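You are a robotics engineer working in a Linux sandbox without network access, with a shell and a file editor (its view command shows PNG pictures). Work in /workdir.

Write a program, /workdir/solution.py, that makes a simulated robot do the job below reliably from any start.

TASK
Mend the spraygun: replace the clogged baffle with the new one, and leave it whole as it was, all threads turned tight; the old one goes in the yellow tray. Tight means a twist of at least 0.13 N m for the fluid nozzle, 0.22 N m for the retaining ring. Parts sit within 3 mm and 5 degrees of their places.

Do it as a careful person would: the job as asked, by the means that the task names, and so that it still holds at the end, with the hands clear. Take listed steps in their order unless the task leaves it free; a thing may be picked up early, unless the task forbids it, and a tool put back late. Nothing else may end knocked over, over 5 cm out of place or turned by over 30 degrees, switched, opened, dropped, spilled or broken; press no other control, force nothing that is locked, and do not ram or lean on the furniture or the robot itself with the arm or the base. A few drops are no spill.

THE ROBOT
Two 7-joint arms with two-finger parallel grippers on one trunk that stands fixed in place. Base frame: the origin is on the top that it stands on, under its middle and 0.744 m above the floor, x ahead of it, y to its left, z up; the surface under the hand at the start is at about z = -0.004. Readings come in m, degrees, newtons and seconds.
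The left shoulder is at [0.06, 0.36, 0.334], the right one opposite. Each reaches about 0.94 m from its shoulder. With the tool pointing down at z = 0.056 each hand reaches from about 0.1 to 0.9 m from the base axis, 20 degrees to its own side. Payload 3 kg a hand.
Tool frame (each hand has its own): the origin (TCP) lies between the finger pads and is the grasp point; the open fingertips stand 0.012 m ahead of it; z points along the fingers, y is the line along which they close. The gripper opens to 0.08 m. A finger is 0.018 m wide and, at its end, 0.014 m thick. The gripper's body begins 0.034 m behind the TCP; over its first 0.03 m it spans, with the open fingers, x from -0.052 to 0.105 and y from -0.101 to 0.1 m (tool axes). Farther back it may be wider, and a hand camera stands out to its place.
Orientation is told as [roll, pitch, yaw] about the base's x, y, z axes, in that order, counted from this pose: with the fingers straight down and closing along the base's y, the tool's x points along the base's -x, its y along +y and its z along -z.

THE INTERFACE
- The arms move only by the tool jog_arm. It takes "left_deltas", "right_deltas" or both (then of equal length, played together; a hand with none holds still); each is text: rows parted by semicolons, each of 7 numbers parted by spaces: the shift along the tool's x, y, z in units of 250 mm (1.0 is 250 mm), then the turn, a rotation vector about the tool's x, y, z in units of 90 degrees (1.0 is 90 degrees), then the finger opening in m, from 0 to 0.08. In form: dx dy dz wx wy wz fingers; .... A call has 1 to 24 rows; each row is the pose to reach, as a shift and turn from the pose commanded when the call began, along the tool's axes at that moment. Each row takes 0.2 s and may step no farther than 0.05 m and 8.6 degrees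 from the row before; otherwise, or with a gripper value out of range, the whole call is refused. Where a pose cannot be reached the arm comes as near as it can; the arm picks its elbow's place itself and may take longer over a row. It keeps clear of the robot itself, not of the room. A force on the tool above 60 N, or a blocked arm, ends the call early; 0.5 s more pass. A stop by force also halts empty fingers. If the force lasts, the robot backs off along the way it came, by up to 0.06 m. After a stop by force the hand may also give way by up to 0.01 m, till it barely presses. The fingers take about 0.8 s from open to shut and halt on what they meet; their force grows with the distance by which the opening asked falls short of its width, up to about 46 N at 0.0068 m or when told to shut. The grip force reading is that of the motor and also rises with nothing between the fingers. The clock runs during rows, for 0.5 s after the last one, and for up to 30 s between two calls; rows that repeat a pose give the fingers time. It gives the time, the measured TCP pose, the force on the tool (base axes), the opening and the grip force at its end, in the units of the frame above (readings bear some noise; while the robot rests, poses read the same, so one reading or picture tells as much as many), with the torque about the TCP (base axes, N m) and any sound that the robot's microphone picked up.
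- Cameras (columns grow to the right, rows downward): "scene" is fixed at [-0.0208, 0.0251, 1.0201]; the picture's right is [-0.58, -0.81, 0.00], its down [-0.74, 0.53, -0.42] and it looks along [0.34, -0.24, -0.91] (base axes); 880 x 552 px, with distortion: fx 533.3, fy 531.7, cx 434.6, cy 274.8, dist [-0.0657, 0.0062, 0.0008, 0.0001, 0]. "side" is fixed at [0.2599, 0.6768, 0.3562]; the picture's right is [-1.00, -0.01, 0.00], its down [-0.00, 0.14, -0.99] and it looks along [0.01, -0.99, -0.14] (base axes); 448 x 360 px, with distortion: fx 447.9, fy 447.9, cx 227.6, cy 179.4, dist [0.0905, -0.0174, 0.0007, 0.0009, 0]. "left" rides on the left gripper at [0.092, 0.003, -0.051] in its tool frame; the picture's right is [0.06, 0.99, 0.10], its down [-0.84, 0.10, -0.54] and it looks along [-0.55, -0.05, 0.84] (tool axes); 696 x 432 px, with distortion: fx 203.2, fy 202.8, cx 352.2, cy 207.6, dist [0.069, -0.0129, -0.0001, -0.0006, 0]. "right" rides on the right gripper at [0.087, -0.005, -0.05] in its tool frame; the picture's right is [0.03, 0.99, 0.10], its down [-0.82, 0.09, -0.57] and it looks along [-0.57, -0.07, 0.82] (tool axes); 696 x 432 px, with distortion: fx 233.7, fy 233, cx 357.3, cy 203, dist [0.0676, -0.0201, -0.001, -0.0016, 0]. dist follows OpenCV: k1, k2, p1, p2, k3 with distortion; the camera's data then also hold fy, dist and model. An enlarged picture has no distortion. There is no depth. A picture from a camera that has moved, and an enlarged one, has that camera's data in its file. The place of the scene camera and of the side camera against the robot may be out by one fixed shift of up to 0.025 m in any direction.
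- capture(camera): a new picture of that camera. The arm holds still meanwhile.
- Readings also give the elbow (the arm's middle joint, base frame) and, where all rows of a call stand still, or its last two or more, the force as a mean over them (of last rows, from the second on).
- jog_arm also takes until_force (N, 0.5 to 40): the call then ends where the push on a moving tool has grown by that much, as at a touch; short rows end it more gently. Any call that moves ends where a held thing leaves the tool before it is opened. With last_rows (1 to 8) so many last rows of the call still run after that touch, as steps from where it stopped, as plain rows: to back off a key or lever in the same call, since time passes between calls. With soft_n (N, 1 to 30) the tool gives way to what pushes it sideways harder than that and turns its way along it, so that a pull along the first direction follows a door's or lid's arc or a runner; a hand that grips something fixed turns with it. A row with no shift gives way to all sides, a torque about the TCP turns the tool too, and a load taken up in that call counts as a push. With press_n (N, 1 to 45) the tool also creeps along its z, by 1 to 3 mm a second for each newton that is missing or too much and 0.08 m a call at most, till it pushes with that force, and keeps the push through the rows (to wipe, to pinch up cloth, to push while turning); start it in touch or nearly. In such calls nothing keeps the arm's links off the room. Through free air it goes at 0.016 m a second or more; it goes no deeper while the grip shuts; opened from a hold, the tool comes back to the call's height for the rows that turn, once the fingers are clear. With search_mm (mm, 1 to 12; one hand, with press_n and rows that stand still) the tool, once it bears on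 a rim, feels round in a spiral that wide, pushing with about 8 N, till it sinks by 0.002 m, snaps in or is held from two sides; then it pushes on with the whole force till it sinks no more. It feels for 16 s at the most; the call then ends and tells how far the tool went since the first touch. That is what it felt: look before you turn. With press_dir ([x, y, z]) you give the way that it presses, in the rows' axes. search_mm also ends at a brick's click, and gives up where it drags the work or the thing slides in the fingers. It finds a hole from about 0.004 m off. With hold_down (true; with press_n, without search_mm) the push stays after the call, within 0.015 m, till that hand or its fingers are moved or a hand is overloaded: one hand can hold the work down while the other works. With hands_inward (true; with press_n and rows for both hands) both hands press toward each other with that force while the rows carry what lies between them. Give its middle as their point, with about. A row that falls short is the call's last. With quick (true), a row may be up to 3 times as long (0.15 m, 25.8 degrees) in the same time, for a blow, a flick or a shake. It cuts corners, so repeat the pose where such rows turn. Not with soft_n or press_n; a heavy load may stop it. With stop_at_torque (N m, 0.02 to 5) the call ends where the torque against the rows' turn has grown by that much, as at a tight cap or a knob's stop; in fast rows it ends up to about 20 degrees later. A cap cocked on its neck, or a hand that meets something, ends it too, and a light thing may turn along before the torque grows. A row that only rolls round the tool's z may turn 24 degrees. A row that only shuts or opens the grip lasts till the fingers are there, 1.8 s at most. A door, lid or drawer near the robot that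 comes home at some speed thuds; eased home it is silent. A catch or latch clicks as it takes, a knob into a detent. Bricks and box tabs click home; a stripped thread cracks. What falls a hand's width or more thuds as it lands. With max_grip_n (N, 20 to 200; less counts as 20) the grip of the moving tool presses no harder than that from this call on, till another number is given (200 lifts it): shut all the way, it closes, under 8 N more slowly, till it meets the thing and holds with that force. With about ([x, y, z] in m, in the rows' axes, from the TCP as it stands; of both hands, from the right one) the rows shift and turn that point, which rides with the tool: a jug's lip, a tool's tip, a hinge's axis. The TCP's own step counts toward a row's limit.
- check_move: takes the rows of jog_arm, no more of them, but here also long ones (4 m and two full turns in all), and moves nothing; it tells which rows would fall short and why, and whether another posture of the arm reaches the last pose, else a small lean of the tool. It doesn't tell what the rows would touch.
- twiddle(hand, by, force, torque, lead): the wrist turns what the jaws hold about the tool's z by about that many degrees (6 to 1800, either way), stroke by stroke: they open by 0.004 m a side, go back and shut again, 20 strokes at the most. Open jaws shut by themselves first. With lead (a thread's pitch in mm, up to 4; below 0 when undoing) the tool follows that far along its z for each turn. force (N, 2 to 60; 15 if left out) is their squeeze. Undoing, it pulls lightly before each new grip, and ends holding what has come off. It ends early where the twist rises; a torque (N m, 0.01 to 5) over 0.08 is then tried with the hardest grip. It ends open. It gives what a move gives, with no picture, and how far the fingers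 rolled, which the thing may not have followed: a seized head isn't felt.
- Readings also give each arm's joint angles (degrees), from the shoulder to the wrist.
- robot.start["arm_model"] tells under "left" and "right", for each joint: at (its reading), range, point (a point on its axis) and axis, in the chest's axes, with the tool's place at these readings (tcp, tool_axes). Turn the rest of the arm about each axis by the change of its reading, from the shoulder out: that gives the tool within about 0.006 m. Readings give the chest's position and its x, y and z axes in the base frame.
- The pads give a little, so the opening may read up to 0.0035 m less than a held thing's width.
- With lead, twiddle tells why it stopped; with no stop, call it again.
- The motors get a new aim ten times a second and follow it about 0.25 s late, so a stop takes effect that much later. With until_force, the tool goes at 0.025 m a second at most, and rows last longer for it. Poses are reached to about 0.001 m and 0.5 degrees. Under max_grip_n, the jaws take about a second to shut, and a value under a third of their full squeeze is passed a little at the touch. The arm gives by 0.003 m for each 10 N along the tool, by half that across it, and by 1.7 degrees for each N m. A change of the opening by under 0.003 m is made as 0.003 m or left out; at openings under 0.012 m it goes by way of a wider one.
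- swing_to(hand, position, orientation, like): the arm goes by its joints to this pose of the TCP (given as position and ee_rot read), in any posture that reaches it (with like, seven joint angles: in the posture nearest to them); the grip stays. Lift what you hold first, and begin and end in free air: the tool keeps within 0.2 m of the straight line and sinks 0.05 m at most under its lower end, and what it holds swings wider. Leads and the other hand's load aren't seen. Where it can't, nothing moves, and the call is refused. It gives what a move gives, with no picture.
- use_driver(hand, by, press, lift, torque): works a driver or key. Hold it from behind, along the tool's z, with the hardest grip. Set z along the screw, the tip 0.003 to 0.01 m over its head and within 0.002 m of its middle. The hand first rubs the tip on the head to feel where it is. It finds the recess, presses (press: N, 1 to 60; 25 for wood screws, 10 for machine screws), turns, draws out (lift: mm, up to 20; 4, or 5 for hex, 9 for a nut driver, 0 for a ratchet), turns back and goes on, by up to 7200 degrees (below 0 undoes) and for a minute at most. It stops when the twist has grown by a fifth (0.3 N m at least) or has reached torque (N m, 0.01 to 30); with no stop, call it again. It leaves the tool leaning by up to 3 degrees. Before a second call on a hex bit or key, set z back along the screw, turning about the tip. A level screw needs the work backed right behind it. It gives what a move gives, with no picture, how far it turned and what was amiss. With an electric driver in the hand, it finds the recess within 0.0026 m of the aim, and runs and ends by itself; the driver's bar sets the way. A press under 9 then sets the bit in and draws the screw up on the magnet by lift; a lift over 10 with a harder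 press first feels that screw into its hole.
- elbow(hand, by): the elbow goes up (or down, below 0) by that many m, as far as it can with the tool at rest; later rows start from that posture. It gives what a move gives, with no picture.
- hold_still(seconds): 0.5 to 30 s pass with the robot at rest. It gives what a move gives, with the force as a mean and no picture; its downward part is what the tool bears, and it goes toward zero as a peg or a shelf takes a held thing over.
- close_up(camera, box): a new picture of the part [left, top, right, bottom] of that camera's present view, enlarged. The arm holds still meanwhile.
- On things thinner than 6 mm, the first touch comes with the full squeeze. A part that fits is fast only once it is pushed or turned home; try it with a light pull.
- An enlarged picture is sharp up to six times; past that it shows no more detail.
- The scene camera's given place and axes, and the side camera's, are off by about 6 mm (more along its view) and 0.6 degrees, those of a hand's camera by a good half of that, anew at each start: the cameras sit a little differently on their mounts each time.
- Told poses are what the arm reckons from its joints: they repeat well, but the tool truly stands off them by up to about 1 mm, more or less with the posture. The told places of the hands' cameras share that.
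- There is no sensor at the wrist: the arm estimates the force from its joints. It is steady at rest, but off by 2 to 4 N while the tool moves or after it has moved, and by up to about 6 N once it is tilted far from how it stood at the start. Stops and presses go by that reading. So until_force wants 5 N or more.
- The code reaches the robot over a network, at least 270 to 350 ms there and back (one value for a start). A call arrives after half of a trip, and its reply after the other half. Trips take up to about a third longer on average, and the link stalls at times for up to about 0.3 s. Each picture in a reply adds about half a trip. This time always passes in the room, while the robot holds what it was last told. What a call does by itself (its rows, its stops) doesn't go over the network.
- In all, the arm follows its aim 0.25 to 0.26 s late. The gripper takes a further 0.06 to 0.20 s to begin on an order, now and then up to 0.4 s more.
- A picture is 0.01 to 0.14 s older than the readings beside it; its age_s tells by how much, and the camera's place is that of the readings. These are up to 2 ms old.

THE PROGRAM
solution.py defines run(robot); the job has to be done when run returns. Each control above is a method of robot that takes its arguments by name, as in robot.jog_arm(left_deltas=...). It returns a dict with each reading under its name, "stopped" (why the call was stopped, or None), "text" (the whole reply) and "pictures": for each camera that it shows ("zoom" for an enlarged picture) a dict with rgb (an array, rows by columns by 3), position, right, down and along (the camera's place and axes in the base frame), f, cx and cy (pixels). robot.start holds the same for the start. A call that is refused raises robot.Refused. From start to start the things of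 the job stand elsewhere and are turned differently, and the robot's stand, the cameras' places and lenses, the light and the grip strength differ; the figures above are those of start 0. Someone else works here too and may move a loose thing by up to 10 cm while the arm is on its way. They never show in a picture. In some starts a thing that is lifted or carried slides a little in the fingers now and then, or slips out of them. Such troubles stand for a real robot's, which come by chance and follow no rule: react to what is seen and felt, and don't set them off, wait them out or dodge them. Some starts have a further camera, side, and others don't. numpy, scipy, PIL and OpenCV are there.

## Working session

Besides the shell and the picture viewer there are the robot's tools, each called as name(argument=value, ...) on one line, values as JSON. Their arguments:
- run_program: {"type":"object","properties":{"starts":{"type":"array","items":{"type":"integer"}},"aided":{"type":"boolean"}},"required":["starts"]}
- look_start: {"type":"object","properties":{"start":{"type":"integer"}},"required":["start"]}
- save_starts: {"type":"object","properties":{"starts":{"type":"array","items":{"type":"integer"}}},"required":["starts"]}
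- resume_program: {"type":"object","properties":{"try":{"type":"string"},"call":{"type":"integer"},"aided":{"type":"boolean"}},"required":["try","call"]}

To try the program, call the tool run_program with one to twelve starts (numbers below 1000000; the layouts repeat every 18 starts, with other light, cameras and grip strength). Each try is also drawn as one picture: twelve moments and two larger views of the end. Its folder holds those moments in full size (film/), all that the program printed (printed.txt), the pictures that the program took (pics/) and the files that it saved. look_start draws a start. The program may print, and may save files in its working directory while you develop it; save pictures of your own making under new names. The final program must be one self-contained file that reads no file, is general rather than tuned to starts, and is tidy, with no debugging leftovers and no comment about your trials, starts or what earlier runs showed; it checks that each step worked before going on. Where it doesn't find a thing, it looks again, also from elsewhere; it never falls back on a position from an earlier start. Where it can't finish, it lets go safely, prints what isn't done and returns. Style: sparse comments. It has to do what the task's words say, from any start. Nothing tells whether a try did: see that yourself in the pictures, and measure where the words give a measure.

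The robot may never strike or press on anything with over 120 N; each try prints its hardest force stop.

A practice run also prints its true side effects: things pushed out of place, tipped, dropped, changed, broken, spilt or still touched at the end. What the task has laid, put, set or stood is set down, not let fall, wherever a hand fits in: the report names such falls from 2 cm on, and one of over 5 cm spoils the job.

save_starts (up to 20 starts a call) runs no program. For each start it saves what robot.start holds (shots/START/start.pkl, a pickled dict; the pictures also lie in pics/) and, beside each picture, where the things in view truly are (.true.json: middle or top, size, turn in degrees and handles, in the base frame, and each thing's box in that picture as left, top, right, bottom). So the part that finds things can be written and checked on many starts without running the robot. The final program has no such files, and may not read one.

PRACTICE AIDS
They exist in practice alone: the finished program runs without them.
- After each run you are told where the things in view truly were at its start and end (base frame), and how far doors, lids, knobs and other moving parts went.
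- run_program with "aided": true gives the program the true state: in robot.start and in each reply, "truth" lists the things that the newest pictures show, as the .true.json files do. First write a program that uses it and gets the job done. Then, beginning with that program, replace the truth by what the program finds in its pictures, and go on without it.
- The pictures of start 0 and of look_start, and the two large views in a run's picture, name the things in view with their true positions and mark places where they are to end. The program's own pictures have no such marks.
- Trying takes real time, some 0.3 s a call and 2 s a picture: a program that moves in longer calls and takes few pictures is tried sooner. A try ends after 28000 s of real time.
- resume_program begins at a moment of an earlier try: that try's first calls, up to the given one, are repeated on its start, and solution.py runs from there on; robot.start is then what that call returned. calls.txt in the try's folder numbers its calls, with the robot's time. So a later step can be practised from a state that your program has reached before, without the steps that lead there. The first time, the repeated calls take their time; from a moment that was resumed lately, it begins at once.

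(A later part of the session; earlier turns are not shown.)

```bash
cd /workdir && wc -l dev/src/*.py && cat dev/src/a_geometry.py dev/src/b_shapes.py
```

```text
  160 dev/src/a_geometry.py
  223 dev/src/b_shapes.py
  126 dev/src/c_fitting.py
  363 dev/src/d_arm.py
  199 dev/src/e_bench.py
  139 dev/src/f_hands.py
  595 dev/src/g_job.py
 1805 total
"""Mend the spray gun: strip its head, swap the baffle, and build the head up again.

A hand pose is (x, y, z, yaw, tilt): the jaws always close level, and tilt leans the hand about them.
"""
from collections import namedtuple

import cv2
import numpy as np
from scipy import ndimage, optimize
from scipy.spatial import ConvexHull
from scipy.spatial.transform import Rotation

MM = 0.001
X_AXIS, Y_AXIS, UP = np.eye(3)
FINGERS_DOWN = np.diag([-1.0, 1.0, -1.0])


class Trouble(Exception):
    """A step did not work."""


# ---------------------------------------------------------------- geometry

def unit(v):
    return v / np.maximum(np.linalg.norm(v, axis=-1, keepdims=True), 1e-12)


def wrap(degrees, period=360.0):
    return (degrees + period / 2) % period - period / 2


def heading(degrees):
    return np.array([np.cos(np.radians(degrees)), np.sin(np.radians(degrees)), 0.0])


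def bearing(v):
    return np.degrees(np.arctan2(v[1], v[0]))


def level_gap(a, b):
    return np.hypot(a[0] - b[0], a[1] - b[1])


def turn(vector_degrees):
    return cv2.Rodrigues(np.radians(np.asarray(vector_degrees, float)))[0]


def turn_vector(matrix):
    return Rotation.from_matrix(matrix).as_rotvec(degrees=True)


def make_pose(point, yaw, tilt=0.0):
    return np.array([*point, yaw, tilt], float)


def tool_axes(pose):
    return turn(UP * pose[3]) @ FINGERS_DOWN @ turn(Y_AXIS * pose[4])


def shifted(pose, shift):
    return make_pose(pose[:3] + shift, *pose[3:])


def at_height(pose, z):
    return shifted(pose, UP * (z - pose[2]))


def grid(*ranges):
    return np.stack(np.meshgrid(*ranges, indexing="ij"), -1).reshape(-1, len(ranges))


def along_edges(corners, spacing, closed=True):
    """Points along a polygon's sides, and the sides' directions there."""
    corners = np.asarray(corners, float)
    ends = np.roll(corners, -1, axis=0)
    points, tangents = [], []
    for a, b in list(zip(corners, ends))[:None if closed else -1]:
        n = max(2, round(np.linalg.norm(b - a) / spacing))
        points.append(a + np.outer((np.arange(n) + 0.5) / n, b - a))
        tangents.append(np.tile(unit(b - a), (n, 1)))
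    return np.vstack(points), np.vstack(tangents)


class View:
    """A picture with its camera; the columns of axes are right, down and along."""

    def __init__(self, rgb, origin, axes, focal, centre, dist=None, grey=None):
        self.rgb, self.origin, self.axes = rgb, origin, axes
        self.focal, self.centre, self.dist, self.grey = np.asarray(focal), np.asarray(centre), dist, grey

    @classmethod
    def of(cls, pic):
        axes = Rotation.from_matrix(np.column_stack([pic["right"], pic["down"], pic["along"]])).as_matrix()
        dist = np.array(pic["dist"], float) if pic.get("dist") is not None else None
        return cls(np.asarray(pic["rgb"]), np.array(pic["position"], float), axes,
                   (pic["f"], pic.get("fy", pic["f"])), (pic["cx"], pic["cy"]), dist)

    def placed(self, origin, axes):
        return View(self.rgb, origin, axes, self.focal, self.centre, self.dist, self.grey)

    @property
    def size(self):
        return np.array(self.rgb.shape[1::-1])

    def project(self, points):
        local = (np.asarray(points) - self.origin) @ self.axes
        depth = np.maximum(local[..., 2], 1e-4)
        x, y = local[..., 0] / depth, local[..., 1] / depth
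        if self.dist is not None:
            k1, k2, p1, p2, k3 = self.dist
            x, y = np.clip(x, -9, 9), np.clip(y, -9, 9)
            r2 = np.minimum(x * x + y * y, 3.5)
            gain = 1 + r2 * (k1 + r2 * (k2 + r2 * k3))
            x, y = (x * gain + 2 * p1 * x * y + p2 * (r2 + 2 * x * x),
                    y * gain + p1 * (r2 + 2 * y * y) + 2 * p2 * x * y)
        return np.stack([x, y], -1) * self.focal + self.centre

    def shows(self, points, border=0):
        uv = self.project(points)
        return np.all((uv >= border) & (uv <= self.size - 1 - border), axis=-1)

    def range_to(self, point):
        return np.linalg.norm(point - self.origin)

    def sample(self, points, image=None, border=cv2.BORDER_CONSTANT):
        """Values of the picture (or of an image like it) at a rows x columns array of points."""
        uv = np.clip(self.project(points), -99, 9999).astype(np.float32)
        return cv2.remap(self.rgb if image is None else image, uv, None, cv2.INTER_LINEAR, borderMode=border)

    def tones(self, points):
        """Hue, saturation and brightness at a rows x columns array of points; the table is grey and 1."""
        return cv2.cvtColor((self.sample(points) / self.grey).astype(np.float32), cv2.COLOR_RGB2HSV)

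    def without(self, solids):
        """The view with the solids blacked out."""
        rgb = self.rgb.copy()
        for solid in solids:
            points = solid.filling()
            ahead = unit(points - self.origin) @ self.axes[:, 2] > 0.2
            if ahead.sum() > 2:
                cv2.fillConvexPoly(rgb, cv2.convexHull(self.project(points[ahead]).astype(np.int32)), (0, 0, 0))
        return View(rgb, self.origin, self.axes, self.focal, self.centre, self.dist, self.grey)

    def facing(self, point, half, pixel):
        """The same sight by an ideal camera aimed at the point, with pixels of a given size there."""
        n = 2 * round(half / pixel)
        along = unit(point - self.origin)
        right = unit(np.cross(self.axes[:, 1], along))
        down = np.cross(along, right)
        steps = (np.arange(n) - (n - 1) / 2) * pixel
        plane = point + steps[None, :, None] * right + steps[:, None, None] * down
        shrink = np.linalg.norm(self.project(point + right * pixel) - self.project(point))
        image = self.rgb.astype(np.float32)
        if shrink > 1.2:
            image = cv2.GaussianBlur(image, (0, 0), 0.4 * min(shrink, 12))
        return View(self.sample(plane, image, cv2.BORDER_REPLICATE), self.origin,
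                    np.column_stack([right, down, along]), [self.range_to(point) / pixel] * 2,
                    [(n - 1) / 2] * 2, grey=self.grey)


# ---------------------------------------------------------------- shapes

def circle(radius, centre, spacing):
    angles = np.linspace(0, 2 * np.pi, max(6, round(2 * np.pi * radius / spacing)), endpoint=False)
    out = np.column_stack([np.cos(angles), np.sin(angles), 0 * angles])
    return centre + radius * out, np.cross(UP, out)


def rectangle(length, width, z, spacing):
    return along_edges([(x * length / 2, y * width / 2, z) for x, y in ((-1, -1), (1, -1), (1, 1), (-1, 1))], spacing)


def joined(curves):
    return tuple(np.vstack(column) for column in zip(*curves))


class Shape:
    """Turned parts, in mm: anticlockwise outlines of (radius, height), drawn lines and convex lumps."""

    CELL, SPACING = 0.2, 1.2

    def __init__(self, outlines, lines=(), lumps=()):
        self.outlines = [np.array(outline, float) for outline in outlines]
        self.lines, self.lumps = list(lines), list(lumps)
        corners = np.vstack(self.outlines)
        self.radius, self.low = corners[:, 0].max(), corners[:, 1].min()
        self.high = max([corners[:, 1].max()] + [lump[:, 2].max() for lump in lumps])
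        curves = [circle(r, UP * z, self.SPACING) for r, z in np.unique(corners, axis=0) if r > 0] + self.lines
        for lump in self.lumps:
            curves += [along_edges(lump[:4], self.SPACING), along_edges(lump[4:], self.SPACING)]
            curves += [along_edges(lump[i::4], self.SPACING, closed=False) for i in range(4)]
        self.creases = joined(curves)
        self.skin = np.vstack([circle(r, UP * z, 5)[0] for outline in self.outlines
                               for r, z in along_edges(outline, 4)[0]])
        self.planes = [ConvexHull(lump).equations for lump in self.lumps]
        section = np.zeros(self.cells(self.radius, self.high)[::-1] + 3, np.uint8)
        for outline in self.outlines:
            cv2.fillPoly(section, [self.cells(*outline.T).T.astype(np.int32)], 1)
        self.section = cv2.erode(section, np.ones((3, 3))) > 0

    @classmethod
    def stack(cls, *layers):
        return cls([outline + (0, z) for shape, z in layers for outline in shape.outlines],
                   [(points + UP * z, tangents) for shape, z in layers for points, tangents in shape.lines],
                   [lump + UP * z for shape, z in layers for lump in shape.lumps])

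    def cells(self, r, z):
        return np.rint([r / self.CELL, (z - self.low) / self.CELL + 2]).astype(int)

    def contains(self, points):
        column, row = self.cells(np.hypot(points[..., 0], points[..., 1]), points[..., 2])
        rows, columns = self.section.shape
        inside = self.section[np.clip(row, 0, rows - 1), np.minimum(column, columns - 1)]
        for planes in self.planes:
            inside |= (points @ planes[:, :3].T + planes[:, 3]).max(-1) < -0.15
        return inside

    def edges(self, eye):
        """Points and tangents of the creases and contours that can be seen from the eye."""
        curves = [self.creases]
        for outline in self.outlines:
            for (r0, z0), (r1, z1) in zip(outline, np.roll(outline, -1, axis=0)):
                cosine = (r0 + (r1 - r0) * (eye[2] - z0) / max(z1 - z0, 1e-6)) / max(np.hypot(*eye[:2]), 1e-6)
                if z1 - z0 > 1.5 and abs(cosine) < 1:
                    for side in (-1, 1):
                        out = heading(bearing(eye) + side * np.degrees(np.arccos(cosine)))
                        curves.append(along_edges([r0 * out + UP * z0, r1 * out + UP * z1], self.SPACING, False))
        points, tangents = joined(curves)
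        seen = self.seen(points, eye)
        return points[seen], tangents[seen]

    def seen(self, points, eye):
        marches = points[:, None] + unit(eye - points)[:, None] * np.geomspace(0.5, 55, 45)[:, None]
        return ~self.contains(marches).any(1)


class Wire:
    """A shape of lines alone, in mm."""

    def __init__(self, curves):
        self.curves = joined(curves)
        points = self.curves[0]
        self.radius, self.low, self.high = np.hypot(*points[:, :2].T).max(), points[:, 2].min(), points[:, 2].max()
        self.skin = points * [0.8, 0.8, 1]

    def edges(self, eye):
        return self.curves

    def seen(self, points, eye):
        return np.ones(len(points), bool)


class Body:
    """A shape at a place."""

    def __init__(self, shape, origin, axes=None, scale=1.0):
        self.shape, self.origin, self.scale = shape, np.array(origin, float), scale
        self.axes = np.eye(3) if axes is None else axes

    def world(self, points):
        return self.origin + np.asarray(points) @ self.axes.T * self.scale * MM

    def local(self, points):
        return (points - self.origin) @ self.axes / (self.scale * MM)

    def contains(self, points):
        return self.shape.contains(self.local(points))

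    def on_axis(self, height):
        return self.world(UP * height)

    @property
    def middle(self):
        return self.on_axis((self.shape.low + self.shape.high) / 2)

    @property
    def reach(self):
        return np.hypot(self.shape.radius, (self.shape.high - self.shape.low) / 2) * self.scale * MM

    @property
    def yaw(self):
        return bearing(self.axes[:, 0])

    @property
    def lean(self):
        return np.degrees(np.arccos(np.clip(self.axes[2, 2], -1, 1)))

    @property
    def bottom(self):
        return self.world(self.shape.creases[0])[:, 2].min()

    def moved(self, shift=(0, 0, 0), twist=(0, 0, 0), growth=0.0):
        """Shifted, and turned and grown about its middle."""
        rotation, middle = turn(twist), self.middle
        return Body(self.shape, middle + shift + rotation @ (self.origin - middle) * (1 + growth),
                    rotation @ self.axes, self.scale * (1 + growth))

    def edges(self, view, screens=()):
        """The edges, in the shape's own frame, that are in the picture and behind no screen."""
        points, tangents = self.shape.edges(self.local(view.origin))
        world = self.world(points)
        seen = view.shows(world, 3)
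        marches = world[:, None] + unit(view.origin - world)[:, None] * np.geomspace(0.001, 0.08, 30)[:, None]
        for screen in screens:
            seen &= ~screen.contains(marches).any(1)
        return points[seen], tangents[seen]


def horn(side):
    return np.array([(side * x, y, z) for x, y, z in [
        (4.55, -4, 21.8), (11, -4, 21.8), (11, 4, 21.8), (4.55, 4, 21.8),
        (7.75, -2.7, 29.9), (10.5, -2.7, 29.9), (10.5, 2.7, 29.9), (7.75, 2.7, 29.9)]])


NECK_SHAPE = Shape([[(3.9, -14), (15.75, -14), (15.75, -10.5), (14.5, -10.5), (14.5, -1.2), (13.4, 0), (6.6, 0),
                     (6.6, 7), (5.65, 8), (3.9, 8)]])
BAFFLE_SHAPE = Shape([[(7.1, 0), (12.35, 0), (12.35, 10.3), (7.1, 10.3)]],
                     [circle(1.05, 9.9 * heading(a) + UP * z, 1.2) for a in range(0, 360, 30) for z in (0, 10.3)])
NOZZLE_SHAPE = Shape([[(0, 0), (2.4, 0), (3.6, 1.2), (3.6, 8.7), (9.27, 8.7), (9.27, 10.8), (8.55, 10.8), (8.55, 21),
                       (6.2, 21.6), (1.1, 29.9), (0, 29.9)]])
CAP_SHAPE = Shape([[(10, 0), (13.8, 0), (13.8, 2.6), (12.2, 2.6), (12.2, 20.35), (10.85, 21.8), (2.5, 21.8),
                    (10, 13)]], lumps=[horn(1), horn(-1)])
RING_SHAPE = Shape([[(15.2, 0), (18.6, 0), (19.35, 0.9), (19.35, 20.6), (18.95, 21.9), (17.65, 23.4), (12.85, 23.4),
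                     (12.85, 20.5), (15.2, 20.5)]])
BLOCK_SHAPE = Wire([rectangle(54, 35, 0, 2), circle(5, 0 * UP, 0.7), circle(2.8, 19 * X_AXIS, 2),
                    circle(2.8, -19 * X_AXIS, 2)])
PAD_SHAPES = {side: Wire([along_edges(np.array(line) * [1, side, 1], 0.8, closed=False) for line in (
    [(8.85, 8.6, -5.4), (8.85, 8.6, 7)], [(-8.3, 7.65, -6.5), (8.3, 7.65, -6.5)], [(8.4, 1, 8.8), (8.4, 7.6, 8.8)],
    [(-8.85, 0, 0), (-8.85, 0, -6.4), (-8.85, 7.2, -6.4)], [(8.85, 0, -6.4), (8.85, 7.2, -6.4)])]) for side in (-1, 1)}


class Colour(namedtuple("Colour", "hue span saturation brightness")):
    def mask(self, tones):
        hue, saturation, brightness = np.moveaxis(tones, -1, 0)
        return ((np.abs(wrap(hue - self.hue)) <= self.span) & (saturation == np.clip(saturation, *self.saturation))
                & (brightness == np.clip(brightness, *self.brightness)))


BLUE = Colour(215, 28, (0.42, 1), (0.05, 9))
BRASS = Colour(40, 26, (0.38, 1), (0.1, 9))
YELLOW = Colour(44, 16, (0.5, 1), (0.3, 9))
RED = Colour(0, 30, (0.28, 1), (0.1, 9))
WOOD = Colour(35, 50, (0.18, 1), (0.4, 9))
WHITE = Colour(0, 180, (0, 0.3), (1.1, 9))
STEEL = Colour(0, 180, (0, 0.45), (0.02, 9))
DARK = Colour(0, 180, (0, 0.5), (0.02, 0.62))
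BARE = Colour(0, 180, (0, 0.14), (0.68, 1.25))

Thread = namedtuple("Thread", "pitch length torque")


class Part:
    """A thing to be found, and where it was last seen. Sizes are in mm, for a gun of scale 1.

    The jaws take it across width, down to the height tip. It bears on its face at the height foot, and
    belongs at the height seat on the gun. It looks the same after a turn by period, and can rest at the leans.
    """

    def __init__(self, name, shape, colour, width=0.0, tip=0.0, foot=0.0, seat=0.0, period=0, leans=(0,),
                 thread=None, grip=35):
        self.name, self.shape, self.colour, self.thread, self.grip = name, shape, colour, thread, grip
        self.width, self.tip, self.foot, self.seat, self.period, self.leans = width, tip, foot, seat, period, leans
        self.body = None
        self.hold = None

    def spun(self, body):
        step = 10 if self.period < 90 else 15
        return [body.moved(twist=body.axes[:, 2] * spin) for spin in range(0, max(self.period, 1), step)]

    def resting(self, point, scale, leans=None):
        """The ways in which it can lie with its middle over a point of a floor."""
        bodies = []
        for lean in leans or self.leans:
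            body = Body(self.shape, point, turn(Y_AXIS * lean), scale)
            body = body.moved([*(point - body.middle)[:2], point[2] - body.bottom])
            if lean % 180:
                rolled = self.spun(body)[::4]
                bodies += [other.moved(twist=UP * yaw) for other in rolled for yaw in range(0, 360, 15)]
            else:
                bodies += self.spun(body)
        return bodies
```

```bash
cd /workdir && cat dev/src/c_fitting.py dev/src/d_arm.py
```

```text
# ---------------------------------------------------------------- fitting shapes to pictures

def direction_code(x, y):
    """Four numbers for a line's normal; the product of two codes is 1 for parallel lines, 0 on average."""
    double = (x + 1j * y) ** 2 / np.maximum(x * x + y * y, 1e-18)
    return (np.stack([double.real, double.imag, (double ** 2).real, (double ** 2).imag], -1) / 2 ** 0.5).astype("f4")


class Edges:
    """A view's edges, thinned, with strengths from 0 to 1."""

    def __init__(self, view, contrast=0.02):
        self.view = view
        image = cv2.GaussianBlur(np.log(view.rgb.astype(np.float32) + 25), (0, 0), 0.8)
        gx, gy = (cv2.Scharr(image, cv2.CV_32F, *order, scale=1 / 32) for order in ((1, 0), (0, 1)))
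        normal = np.sqrt(((gx + 1j * gy) ** 2).mean(-1))
        size = np.abs(normal)
        ridge = (size / (cv2.dilate(size, np.ones((3, 3))) + 1e-9)) ** 3
        strength = ridge * size ** 2 / (size ** 2 + contrast ** 2)
        self.field = direction_code(normal.real, normal.imag) * strength[..., None]

    def outline(self, points, tangents):
        uv = self.view.project(points)
        along = unit(self.view.project(points + tangents * 0.1 * MM) - uv)
        return uv, along[..., ::-1] * [1, -1]

    def across(self, uv, normals, offsets):
        """How well an edge is borne out at each offset along its normal."""
        places = np.clip(uv[:, None] + normals[:, None] * offsets[:, None], -9, 9999).astype(np.float32)
        codes = cv2.remap(self.field, places, None, cv2.INTER_LINEAR)
        return np.maximum((codes * direction_code(*normals.T)[:, None]).sum(-1), 0)

    def of_body(self, body, screens=()):
        points, tangents = body.edges(self.view, screens)
        return self.outline(body.world(points), tangents @ body.axes.T)

    def support(self, body, screens=()):
        """The share of a body's edges that the picture bears out."""
        uv, normals = self.of_body(body, screens)
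        return self.across(uv, normals, np.linspace(-1, 1, 5)).max(1).mean() if len(uv) > 20 else 0.0

    def search(self, bodies, within, screens=(), blur=1.0):
        """Slides each body across the line of sight; gives (score, moved body, body), the best first."""
        field = cv2.GaussianBlur(self.field, (0, 0), blur) * (1 + 2 * blur ** 2) ** 0.5
        found = []
        for body in bodies:
            uv, normals = self.of_body(body, screens)
            if len(uv) < 20:
                continue
            low = np.floor(uv.min(0)).astype(int)
            cells = np.rint(uv - low).astype(int)
            stamp = np.zeros((*(cells.max(0)[::-1] + 1), 4), np.float32)
            np.add.at(stamp, (cells[:, 1], cells[:, 0]), direction_code(*normals.T) / (len(uv) + 20))
            pixel = self.view.range_to(body.middle) / self.view.focal[0]
            n = int(within / pixel) + 1
            padded = cv2.copyMakeBorder(field, n, n, n, n, cv2.BORDER_CONSTANT)
            window = padded[low[1]:low[1] + stamp.shape[0] + 2 * n, low[0]:low[0] + stamp.shape[1] + 2 * n]
            _, score, _, place = cv2.minMaxLoc(cv2.matchTemplate(window, stamp, cv2.TM_CCORR))
            found.append((score, body.moved(self.view.axes[:, :2] @ (np.array(place) - n) * pixel), body))
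        return sorted(found, key=lambda item: -item[0])


def refine(scene, spreads, blurs=(3, 2, 2, 1.4, 1.4, 1, 1, 0.8, 0.8), screens=(), start=None):
    """Adjusts the numbers x, known to within their spreads, till the bodies lie on the pictures' edges.

    scene(x) lists (edges, view, body).
    """
    spreads = np.maximum(spreads, 1e-9)
    x = np.zeros(len(spreads)) if start is None else start / spreads
    for blur in blurs:
        offsets = np.linspace(-2.5 * blur, 2.5 * blur, 2 * int(4 * blur) + 3)
        nudged = [scene((x + 0.01 * step) * spreads) for step in np.eye(len(x))]
        terms = []
        for i, (edges, view, body) in enumerate(scene(x * spreads)):
            edges.view = view
            points, tangents = body.edges(view, screens)
            if len(points):
                uv, normals = edges.outline(body.world(points), tangents @ body.axes.T)
                moves = np.array([other[i][1].project(other[i][2].world(points)) - uv for other in nudged])
                terms.append((edges, uv, normals, (moves * normals).sum(-1).T / 0.01))
        step = np.zeros(len(x))
        for _ in range(4):
            matrix, pull = np.eye(len(x)), -x - step
            for edges, uv, normals, slopes in terms:
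                votes = edges.across(uv + normals * (slopes @ step)[:, None], normals, offsets) ** 2
                votes *= np.exp(-0.5 * (offsets / blur) ** 2) * (offsets[1] - offsets[0])
                total = votes.sum(1)
                weights = total / (total + 0.3) / (2 * blur) ** 2
                matrix += slopes.T @ (slopes * weights[:, None])
                pull += slopes.T @ (weights * (votes @ offsets) / (total + 1e-9))
            step += np.linalg.solve(matrix, pull)
        x = x + step
    for edges, view, _ in scene(x * spreads):
        edges.view = view
    return x * spreads


Sighting = namedtuple("Sighting", "support body edges")


def spot(view, guesses, colour, within, normal, give, twists, screens=()):
    """The best fit of any of the guesses.

    They may slide within a plane, leave it along its normal by about give, and turn by about the twists.
    """
    middle, reach = guesses[0].middle, guesses[0].reach
    apart = max(np.linalg.norm(guess.middle - middle) for guess in guesses)
    finest = view.range_to(middle) / 1800
    coarse = Edges(view.facing(middle, 1.3 * reach + within + apart, max(reach / 55, 0.35 * MM, finest)))
    frame = np.linalg.svd([normal])[2]
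    best = Sighting(0.0, guesses[0], coarse)
    for _, body, guess in coarse.search(guesses, within, screens)[:4]:
        ray = unit(body.middle - view.origin)
        body = body.moved(ray * ((guess.middle - body.middle) @ normal) / (ray @ normal))
        near = view.facing(body.middle, 1.25 * reach, max(reach / 120, 0.2 * MM, finest))
        edges = Edges(near)
        x = refine(lambda x: [(edges, near, body.moved(x[:3] @ frame, x[3:]))], [give, 0.005, 0.005, *twists],
                   screens=screens)
        body = body.moved(x[:3] @ frame, x[3:])
        skin = body.world(body.shape.skin[body.shape.seen(body.shape.skin, body.local(view.origin))])
        support = edges.support(body, screens) * min(1.0, 0.3 + 2.5 * colour.mask(near.tones(skin[None])).mean())
        if support > best.support:
            best = Sighting(support, body, edges)
    return best


# ---------------------------------------------------------------- the robot

class Solid:
    """An obstacle: a box whose upright corners may be rounded, or only the wall of such a box."""

    def __init__(self, centre, half, axes=None, corner=0.0, wall=None):
        self.centre, self.half = np.array(centre, float), np.array(half, float)
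        self.axes = np.eye(3) if axes is None else axes
        self.corner, self.wall = corner, wall

    @classmethod
    def between(cls, low, high, origin=(0, 0, 0), axes=None, scale=1.0, corner=0.0, wall=None):
        low, high = np.array(low) * scale, np.array(high) * scale
        axes = np.eye(3) if axes is None else axes
        return cls(origin + axes @ (low + high) / 2, (high - low) / 2, axes, corner * scale, wall)

    @classmethod
    def post(cls, foot, radius, height, axes=None):
        return cls.between((-radius, -radius, 0), (radius, radius, height), foot, axes, corner=radius)

    def carried(self, point, axes):
        return Solid(point + axes @ self.centre, self.half, axes @ self.axes, self.corner)

    def filling(self):
        points = self.centre + grid(*[np.linspace(-1, 1, 11)] * 3) * self.half @ self.axes.T
        return points[self.contains(points)]

    def contains(self, points):
        return self.distance(points) < 0.4 * MM

    def distance(self, points):
        out = np.abs((points - self.centre) @ self.axes) - self.half
        a, b, up = out[..., 0] + self.corner, out[..., 1] + self.corner, out[..., 2]
        side = np.hypot(np.maximum(a, 0), np.maximum(b, 0)) + np.minimum(np.maximum(a, b), 0) - self.corner
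        if self.wall:
            side = np.abs(side + self.wall / 2) - self.wall / 2
        return np.hypot(np.maximum(side, 0), np.maximum(up, 0)) + np.minimum(np.maximum(side, up), 0)


def box_skin(low, high, spacing):
    points = grid(*(np.linspace(a, b, 2 + int((b - a) / spacing)) for a, b in zip(low, high)))
    return points[np.any(np.isclose(points, low) | np.isclose(points, high), axis=1)] * MM


FULL_OPENING = 0.08
PAD_MIDDLE, PAD_HALF = 0.003, 0.009
FINGER_SKIN = np.vstack([box_skin((-9, 0, -5), (9, 14, 12), 5), box_skin((-10, 8, -20), (10, 22, -10), 8),
                         box_skin((-11, 12, -36), (11, 27, -22), 8)])
HAND_SKIN = np.vstack([box_skin((-23, -101, -62), (23, 101, -35), 14),
                       box_skin((-32, -103, -106), (32, 103, -66), 20),
                       box_skin((-45, -106, -156), (45, 96, -110), 24),
                       box_skin((-53, -22, -88), (-30, 22, -47), 14),
                       box_skin((72, -22, -92), (113, 22, -47), 14),
                       box_skin((45, -8, -100), (60, 8, -80), 20)])
MAST = [Solid.post((0, 0, -0.02), 0.056, 0.1),
        Solid.between((-0.115, -0.036, 0.07), (0.07, 0.036, 0.125)),
        Solid.post((0, 0, 0.1), 0.025, 1.0, turn(Y_AXIS * -10))]
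PEDESTALS = [solid for y in (0.36, -0.36) for solid in (
    Solid.between((-0.1, y - 0.095, -0.02), (0.135, y + 0.095, 0.06), corner=0.05),
    Solid.between((-0.085, y - 0.075, 0.0), (0.13, y + 0.075, 0.15), corner=0.06),
    Solid.post((0.06, y, 0.15), 0.07, 0.1), Solid.post((0.06, y, 0.25), 0.09, 0.16))]
FOOTPLATES = [Solid.between((-0.102, y - 0.097, -0.02), (0.162, y + 0.097, 0.003)) for y in (0.36, -0.36)]


def finger_skin(opening):
    one = FINGER_SKIN + Y_AXIS * opening / 2
    return np.vstack([one, one * [1, -1, 1]])


def finger_solids(opening):
    return [Solid((0, side * (opening / 2 + y), z), half) for side in (-1, 1)
            for y, z, half in ((0.007, 0.003, (0.009, 0.007, 0.0092)), (0.017, -0.02, (0.01, 0.009, 0.015)))]


class Chain:
    """An arm's kinematics."""

    def __init__(self, model, chest, sign):
        self.sign = sign
        self.at, self.limits = np.array(model["at"]), np.array(model["range"])
        self.points, self.axes = np.array(model["point"]) + chest, unit(np.array(model["axis"]))
        self.tcp, self.tool = np.array(model["tcp"]) + chest, np.array(model["tool_axes"]).T

    def forward(self, q):
        """Joint points, joint axes, the TCP and the tool's axes."""
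        rotation, shift = np.eye(3), np.zeros(3)
        points, axes = np.empty((7, 3)), np.empty((7, 3))
        for i in range(7):
            points[i], axes[i] = rotation @ self.points[i] + shift, rotation @ self.axes[i]
            step = turn(axes[i] * (q[i] - self.at[i]))
            rotation, shift = step @ rotation, step @ (shift - points[i]) + points[i]
        return points, axes, rotation @ self.tcp + shift, rotation @ self.tool

    def easy_yaw(self, point):
        """The yaw that leaves the wrist in the middle of its range."""
        return bearing(point[:3] - self.points[0]) + self.sign * self.limits[6].mean()

    def solve(self, pose):
        """Joint angles for a pose with the elbow high, and by how much they miss it."""
        azimuth = bearing(pose[:3] - self.points[0])
        q = np.array([-self.sign * azimuth, 10, 0, 130, 0, 40, self.sign * (pose[3] - azimuth)])
        goal = tool_axes(pose)
        ease = np.array([1, 1, 0.3, 1, 0.5, 1, 1])
        for _ in range(20):
            points, axes, tcp, tool = self.forward(q)
            error = np.r_[pose[:3] - tcp, 0.2 * cv2.Rodrigues(goal @ tool.T)[0].ravel()]
            if np.linalg.norm(error) < 0.001:
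                break
            jacobian = np.vstack([np.cross(axes, tcp - points).T, 0.2 * axes.T]) * ease
            step = np.degrees(ease * (jacobian.T @ np.linalg.solve(jacobian @ jacobian.T + 1e-4 * np.eye(6), error)))
            q = np.clip(q + step / max(1, np.abs(step).max() / 25), self.limits[:, 0] + 2, self.limits[:, 1] - 2)
        return q, np.linalg.norm(error)

    def balls(self, q):
        """Centres and radii of balls that cover the wrist and the forearm."""
        points, axes, tcp, tool = self.forward(q)
        wrist, elbow = points[5], points[3]
        centres = [tcp - tool[:, 2] * 0.19, tcp - tool[:, 2] * 0.26, wrist]
        centres += [wrist + axes[5] * side * 0.065 for side in (-1, 1)]
        centres += [wrist + (elbow - wrist) * share for share in (0.25, 0.5, 0.75, 1.0)]
        return np.array(centres), np.array([0.055, 0.055, 0.062, 0.058, 0.058, 0.085, 0.08, 0.08, 0.09])


class Camera:
    """A camera, with a correction (a shift and a turn in its own axes) of the place that is told for it."""

    def __init__(self, robot, name):
        self.robot, self.name = robot, name
        self.first = View.of(robot.start["pictures"][name])
        self.correction = np.zeros(6)
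        self.grey = np.full(3, 128.0)

    def told(self):
        return self.first

    @staticmethod
    def nudged(view, axes, correction):
        return view.placed(view.origin + axes @ correction[:3], turn(axes @ correction[3:6]) @ view.axes)

    def corrected(self, view):
        view = self.nudged(view, self.told().axes, self.correction)
        view.grey = self.grey
        return view

    def capture(self):
        return self.corrected(View.of(self.robot.capture(camera=self.name)["pictures"][self.name]))

    def close_up(self, point, half):
        """An enlarged view of what lies round a point, or None if that is out of sight."""
        view = self.corrected(self.told())
        if not view.shows(point, 3):
            return None
        along = unit(point - view.origin)
        across = unit(np.cross(along, view.axes[:, :2].T))
        uv = view.project(point + half * np.vstack([across, -across]))
        low = np.clip(np.floor(uv.min(0)), 0, view.size - 17)
        high = np.clip(np.ceil(uv.max(0)), low + 16, view.size)
        box = [int(v) for v in (*low, *high)]
        return self.corrected(View.of(self.robot.close_up(camera=self.name, box=box)["pictures"]["zoom"]))


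class HandCamera(Camera):
    def __init__(self, robot, arm):
        super().__init__(robot, arm.side)
        self.arm = arm
        self.mount = self.in_tool_frame(self.first)

    def in_tool_frame(self, view):
        return view.placed(self.arm.axes.T @ (view.origin - self.arm.point), self.arm.axes.T @ view.axes)

    def told_at(self, point, axes):
        return self.mount.placed(point + axes @ self.mount.origin, axes @ self.mount.axes)

    def told(self):
        return self.told_at(self.arm.point, self.arm.axes)

    def capture(self):
        hand = finger_solids(self.arm.width) + [Solid.between((-0.02, -0.1, -0.1), (0.02, 0.1, -0.036))]
        return super().capture().without([solid.carried(self.arm.point, self.arm.axes) for solid in hand])

    def sight_pads(self):
        """Shifts the camera till it sees the finger pads where they are; gives the sightings."""
        arm, axes = self.arm, self.told().axes
        pads = [Body(shape, arm.point + arm.axes[:, 1] * side * arm.width / 2, arm.axes)
                for side, shape in PAD_SHAPES.items()]
        views = [self.close_up(pad.middle, 0.03).facing(pad.middle, 0.03, 0.25 * MM) for pad in pads]
        edges = [Edges(view, contrast=0.05) for view in views]

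        def scene(x):
            return [(e, self.nudged(view, axes, np.r_[x, 0, 0, 0]), pad) for e, view, pad in zip(edges, views, pads)]

        def support(shift):
            return sum(e.support(pad.moved(-axes @ shift)) for e, pad in zip(rough, pads))

        rough = [Edges(view.facing(pad.middle, 0.03, 0.5 * MM), contrast=0.1) for view, pad in zip(views, pads)]
        shifts = [axes.T @ (pad.origin - body.origin) for e, pad in zip(rough, pads) for _, body, _ in e.search(
            [pad.moved(e.view.axes[:, 2] * depth) for depth in np.arange(-0.016, 0.017, 0.001)], 0.013)]
        self.correction[:3] += refine(scene, [0.01] * 3, start=max(shifts, key=support))
        return [(e, e.view, axes, pad) for e, pad in zip(edges, pads) if e.support(pad) > 0.35]


class Arm:
    """One arm. Rows count from the commanded pose, so an estimate of that is kept as the aim."""

    TOUCH_N = 7

    def __init__(self, robot, side, readings):
        self.robot, self.side, self.readings = robot, side, readings
        self.sign = 1 if side == "left" else -1
        self.chain = Chain(robot.start["arm_model"][side], np.array(robot.start["chest position"]), self.sign)
        self.camera = HandCamera(robot, self)
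        self.aim_point, self.aim_axes = self.point, self.axes
        self.opening = FULL_OPENING
        self.load = None
        self.gun = None

    def read(self, name):
        return np.array(self.readings[f"{self.side}_{name}"], float)

    @property
    def point(self):
        return self.read("position")

    @property
    def axes(self):
        return Rotation.from_euler("xyz", self.read("ee_rot"), degrees=True).as_matrix() @ FINGERS_DOWN

    @property
    def width(self):
        return float(self.read("grip_width"))

    @property
    def pose(self):
        axes = self.aim_axes
        tilt = np.degrees(np.arctan2(axes[2, 0], -axes[2, 2]))
        return self.unwound(make_pose(self.aim_point, bearing(axes[:, 1]) - 90, tilt))

    def unwound(self, pose):
        easy = self.chain.easy_yaw(pose)
        return make_pose(pose[:3], easy + wrap(pose[3] - easy), pose[4])

    def carried(self, hold):
        return Body(hold.shape, self.point + self.axes @ hold.origin, self.axes @ hold.axes, hold.scale)

    def take_in(self, reply, trust):
        """Keeps a reply's readings, and draws the aim toward the measured pose by the share trust."""
        self.readings.update({k: v for k, v in reply.items() if k.startswith(("left_", "right_"))})
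        miss, twist = self.point - self.aim_point, turn_vector(self.axes @ self.aim_axes.T)
        if reply["stopped"] or np.linalg.norm(miss) > 0.003 or np.linalg.norm(twist) > 1.5:
            trust = 1.0
        self.aim_point, self.aim_axes = self.aim_point + trust * miss, turn(trust * twist) @ self.aim_axes
        if self.load and ("left the tool" in (reply["stopped"] or "") or self.width < 0.5 * self.load.width * MM):
            part, self.load = self.load, None
            part.body = self.carried(part.hold)
            raise Trouble(f"the {part.name} slipped out of the fingers")
        return reply["stopped"]

    def rows(self, poses):
        rows = []
        for pose in poses:
            shift = self.aim_axes.T @ (pose[:3] - self.aim_point) / 0.25
            twist = turn_vector(self.aim_axes.T @ tool_axes(pose)) / 90
            rows.append(" ".join(f"{v:.6f}" for v in (*shift, *twist, self.opening)))
        return {f"{self.side}_deltas": "; ".join(rows)}

    @staticmethod
    def steps(waypoints, stride, swing=7.5):
        poses = []
        for a, b in zip(waypoints, waypoints[1:]):
            n = int(np.ceil(max(np.linalg.norm(b[:3] - a[:3]) / stride, np.linalg.norm(b[3:] - a[3:]) / swing, 1)))
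            poses += [a + (b - a) * (i + 1) / n for i in range(n)]
        return poses

    def follow(self, waypoints, stride=0.04, swing=7.5, trust=0.5, **options):
        """Goes through the waypoints; gives the reason if it was stopped."""
        poses = self.steps([self.pose, *waypoints], stride, swing)
        while poses:
            batch = (self.steps([self.pose, poses[0]], max(stride, 0.01) * 1.15, swing * 1.03) + poses[1:])
            batch, poses = batch[:24], batch[24:]
            reply = self.robot.jog_arm(**self.rows(batch), **options)
            self.aim_point, self.aim_axes = batch[-1][:3], tool_axes(batch[-1])
            stopped = self.take_in(reply, trust)
            if stopped:
                return stopped
            if np.linalg.norm(self.point - batch[-1][:3]) > 0.01:
                return "the pose is out of reach"
        return None

    def move(self, *waypoints, stride=0.04):
        stopped = self.follow(waypoints, stride)
        if stopped:
            raise Trouble(f"the {self.side} arm was stopped: {stopped}")

    def settle(self, pose):
        for _ in range(3):
            if np.linalg.norm(self.point - pose[:3]) < 0.6 * MM:
                return
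            self.move(pose, stride=0.01)

    def feel(self, pose, stride=0.002, force=TOUCH_N):
        """Creeps toward a pose; tells whether it touched something on the way."""
        return bool(self.follow([pose], stride, trust=0.2, until_force=force))

    def ease_to(self, pose, stride):
        """Goes to a pose unless something is in the way; a touch counts only if it is felt again."""
        for force in (self.TOUCH_N + 1, self.TOUCH_N + 4):
            if not self.feel(pose, stride, force):
                return True
            self.move(shifted(self.pose, 0.003 * unit(self.point - pose[:3])))
        return False

    def stand(self, rows=1, **options):
        text = "; ".join([f"0 0 0 0 0 0 {self.opening:.4f}"] * rows)
        reply = self.robot.jog_arm(**{f"{self.side}_deltas": text}, **options)
        self.take_in(reply, float("press_n" in options))
        return reply

    def open(self, opening=FULL_OPENING):
        self.load, self.opening = None, min(opening, FULL_OPENING)
        for _ in range(3):
            self.stand()
            if abs(self.width - self.opening) < 0.0035:
                return

    def shut(self, force):
        self.opening = 0.0
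        for _ in range(3):
            self.stand(2, max_grip_n=force)
            if self.read("grip_force") > 0.4 * force:
                break
        return self.width

    def can_follow(self, waypoints):
        """Asks the robot whether a way is in reach and clear of its own body."""
        poses = self.steps([self.pose, *waypoints], 1.0, 80)
        try:
            return "every row is in reach" in self.robot.check_move(**self.rows(poses[:24]))["text"]
        except self.robot.Refused:
            return False

    def straighten(self):
        """Brings the elbow back over the arm; the tool has to be high."""
        pose = self.pose
        q, miss = self.chain.solve(pose)
        if miss > 2 * MM or abs(self.read("joint angles")[2]) < 20:
            return
        angles = Rotation.from_matrix(tool_axes(pose) @ FINGERS_DOWN).as_euler("xyz", degrees=True)
        try:
            reply = self.robot.swing_to(hand=self.side, position=pose[:3].tolist(), orientation=angles.tolist(),
                                        like=q.tolist())
        except self.robot.Refused:
            return
        self.aim_point, self.aim_axes = pose[:3], tool_axes(pose)
        self.take_in(reply, 0.0)

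    def twiddle(self, **order):
        self.load = None
        reply = self.robot.twiddle(hand=self.side, **order)
        self.take_in(reply, 1.0)
        self.opening = 0.0 if self.read("grip_force") > 5 else min(self.width, FULL_OPENING)
        return abs(float(reply.get("fingers rolled", 0.0))), reply["stopped"] or ""
```

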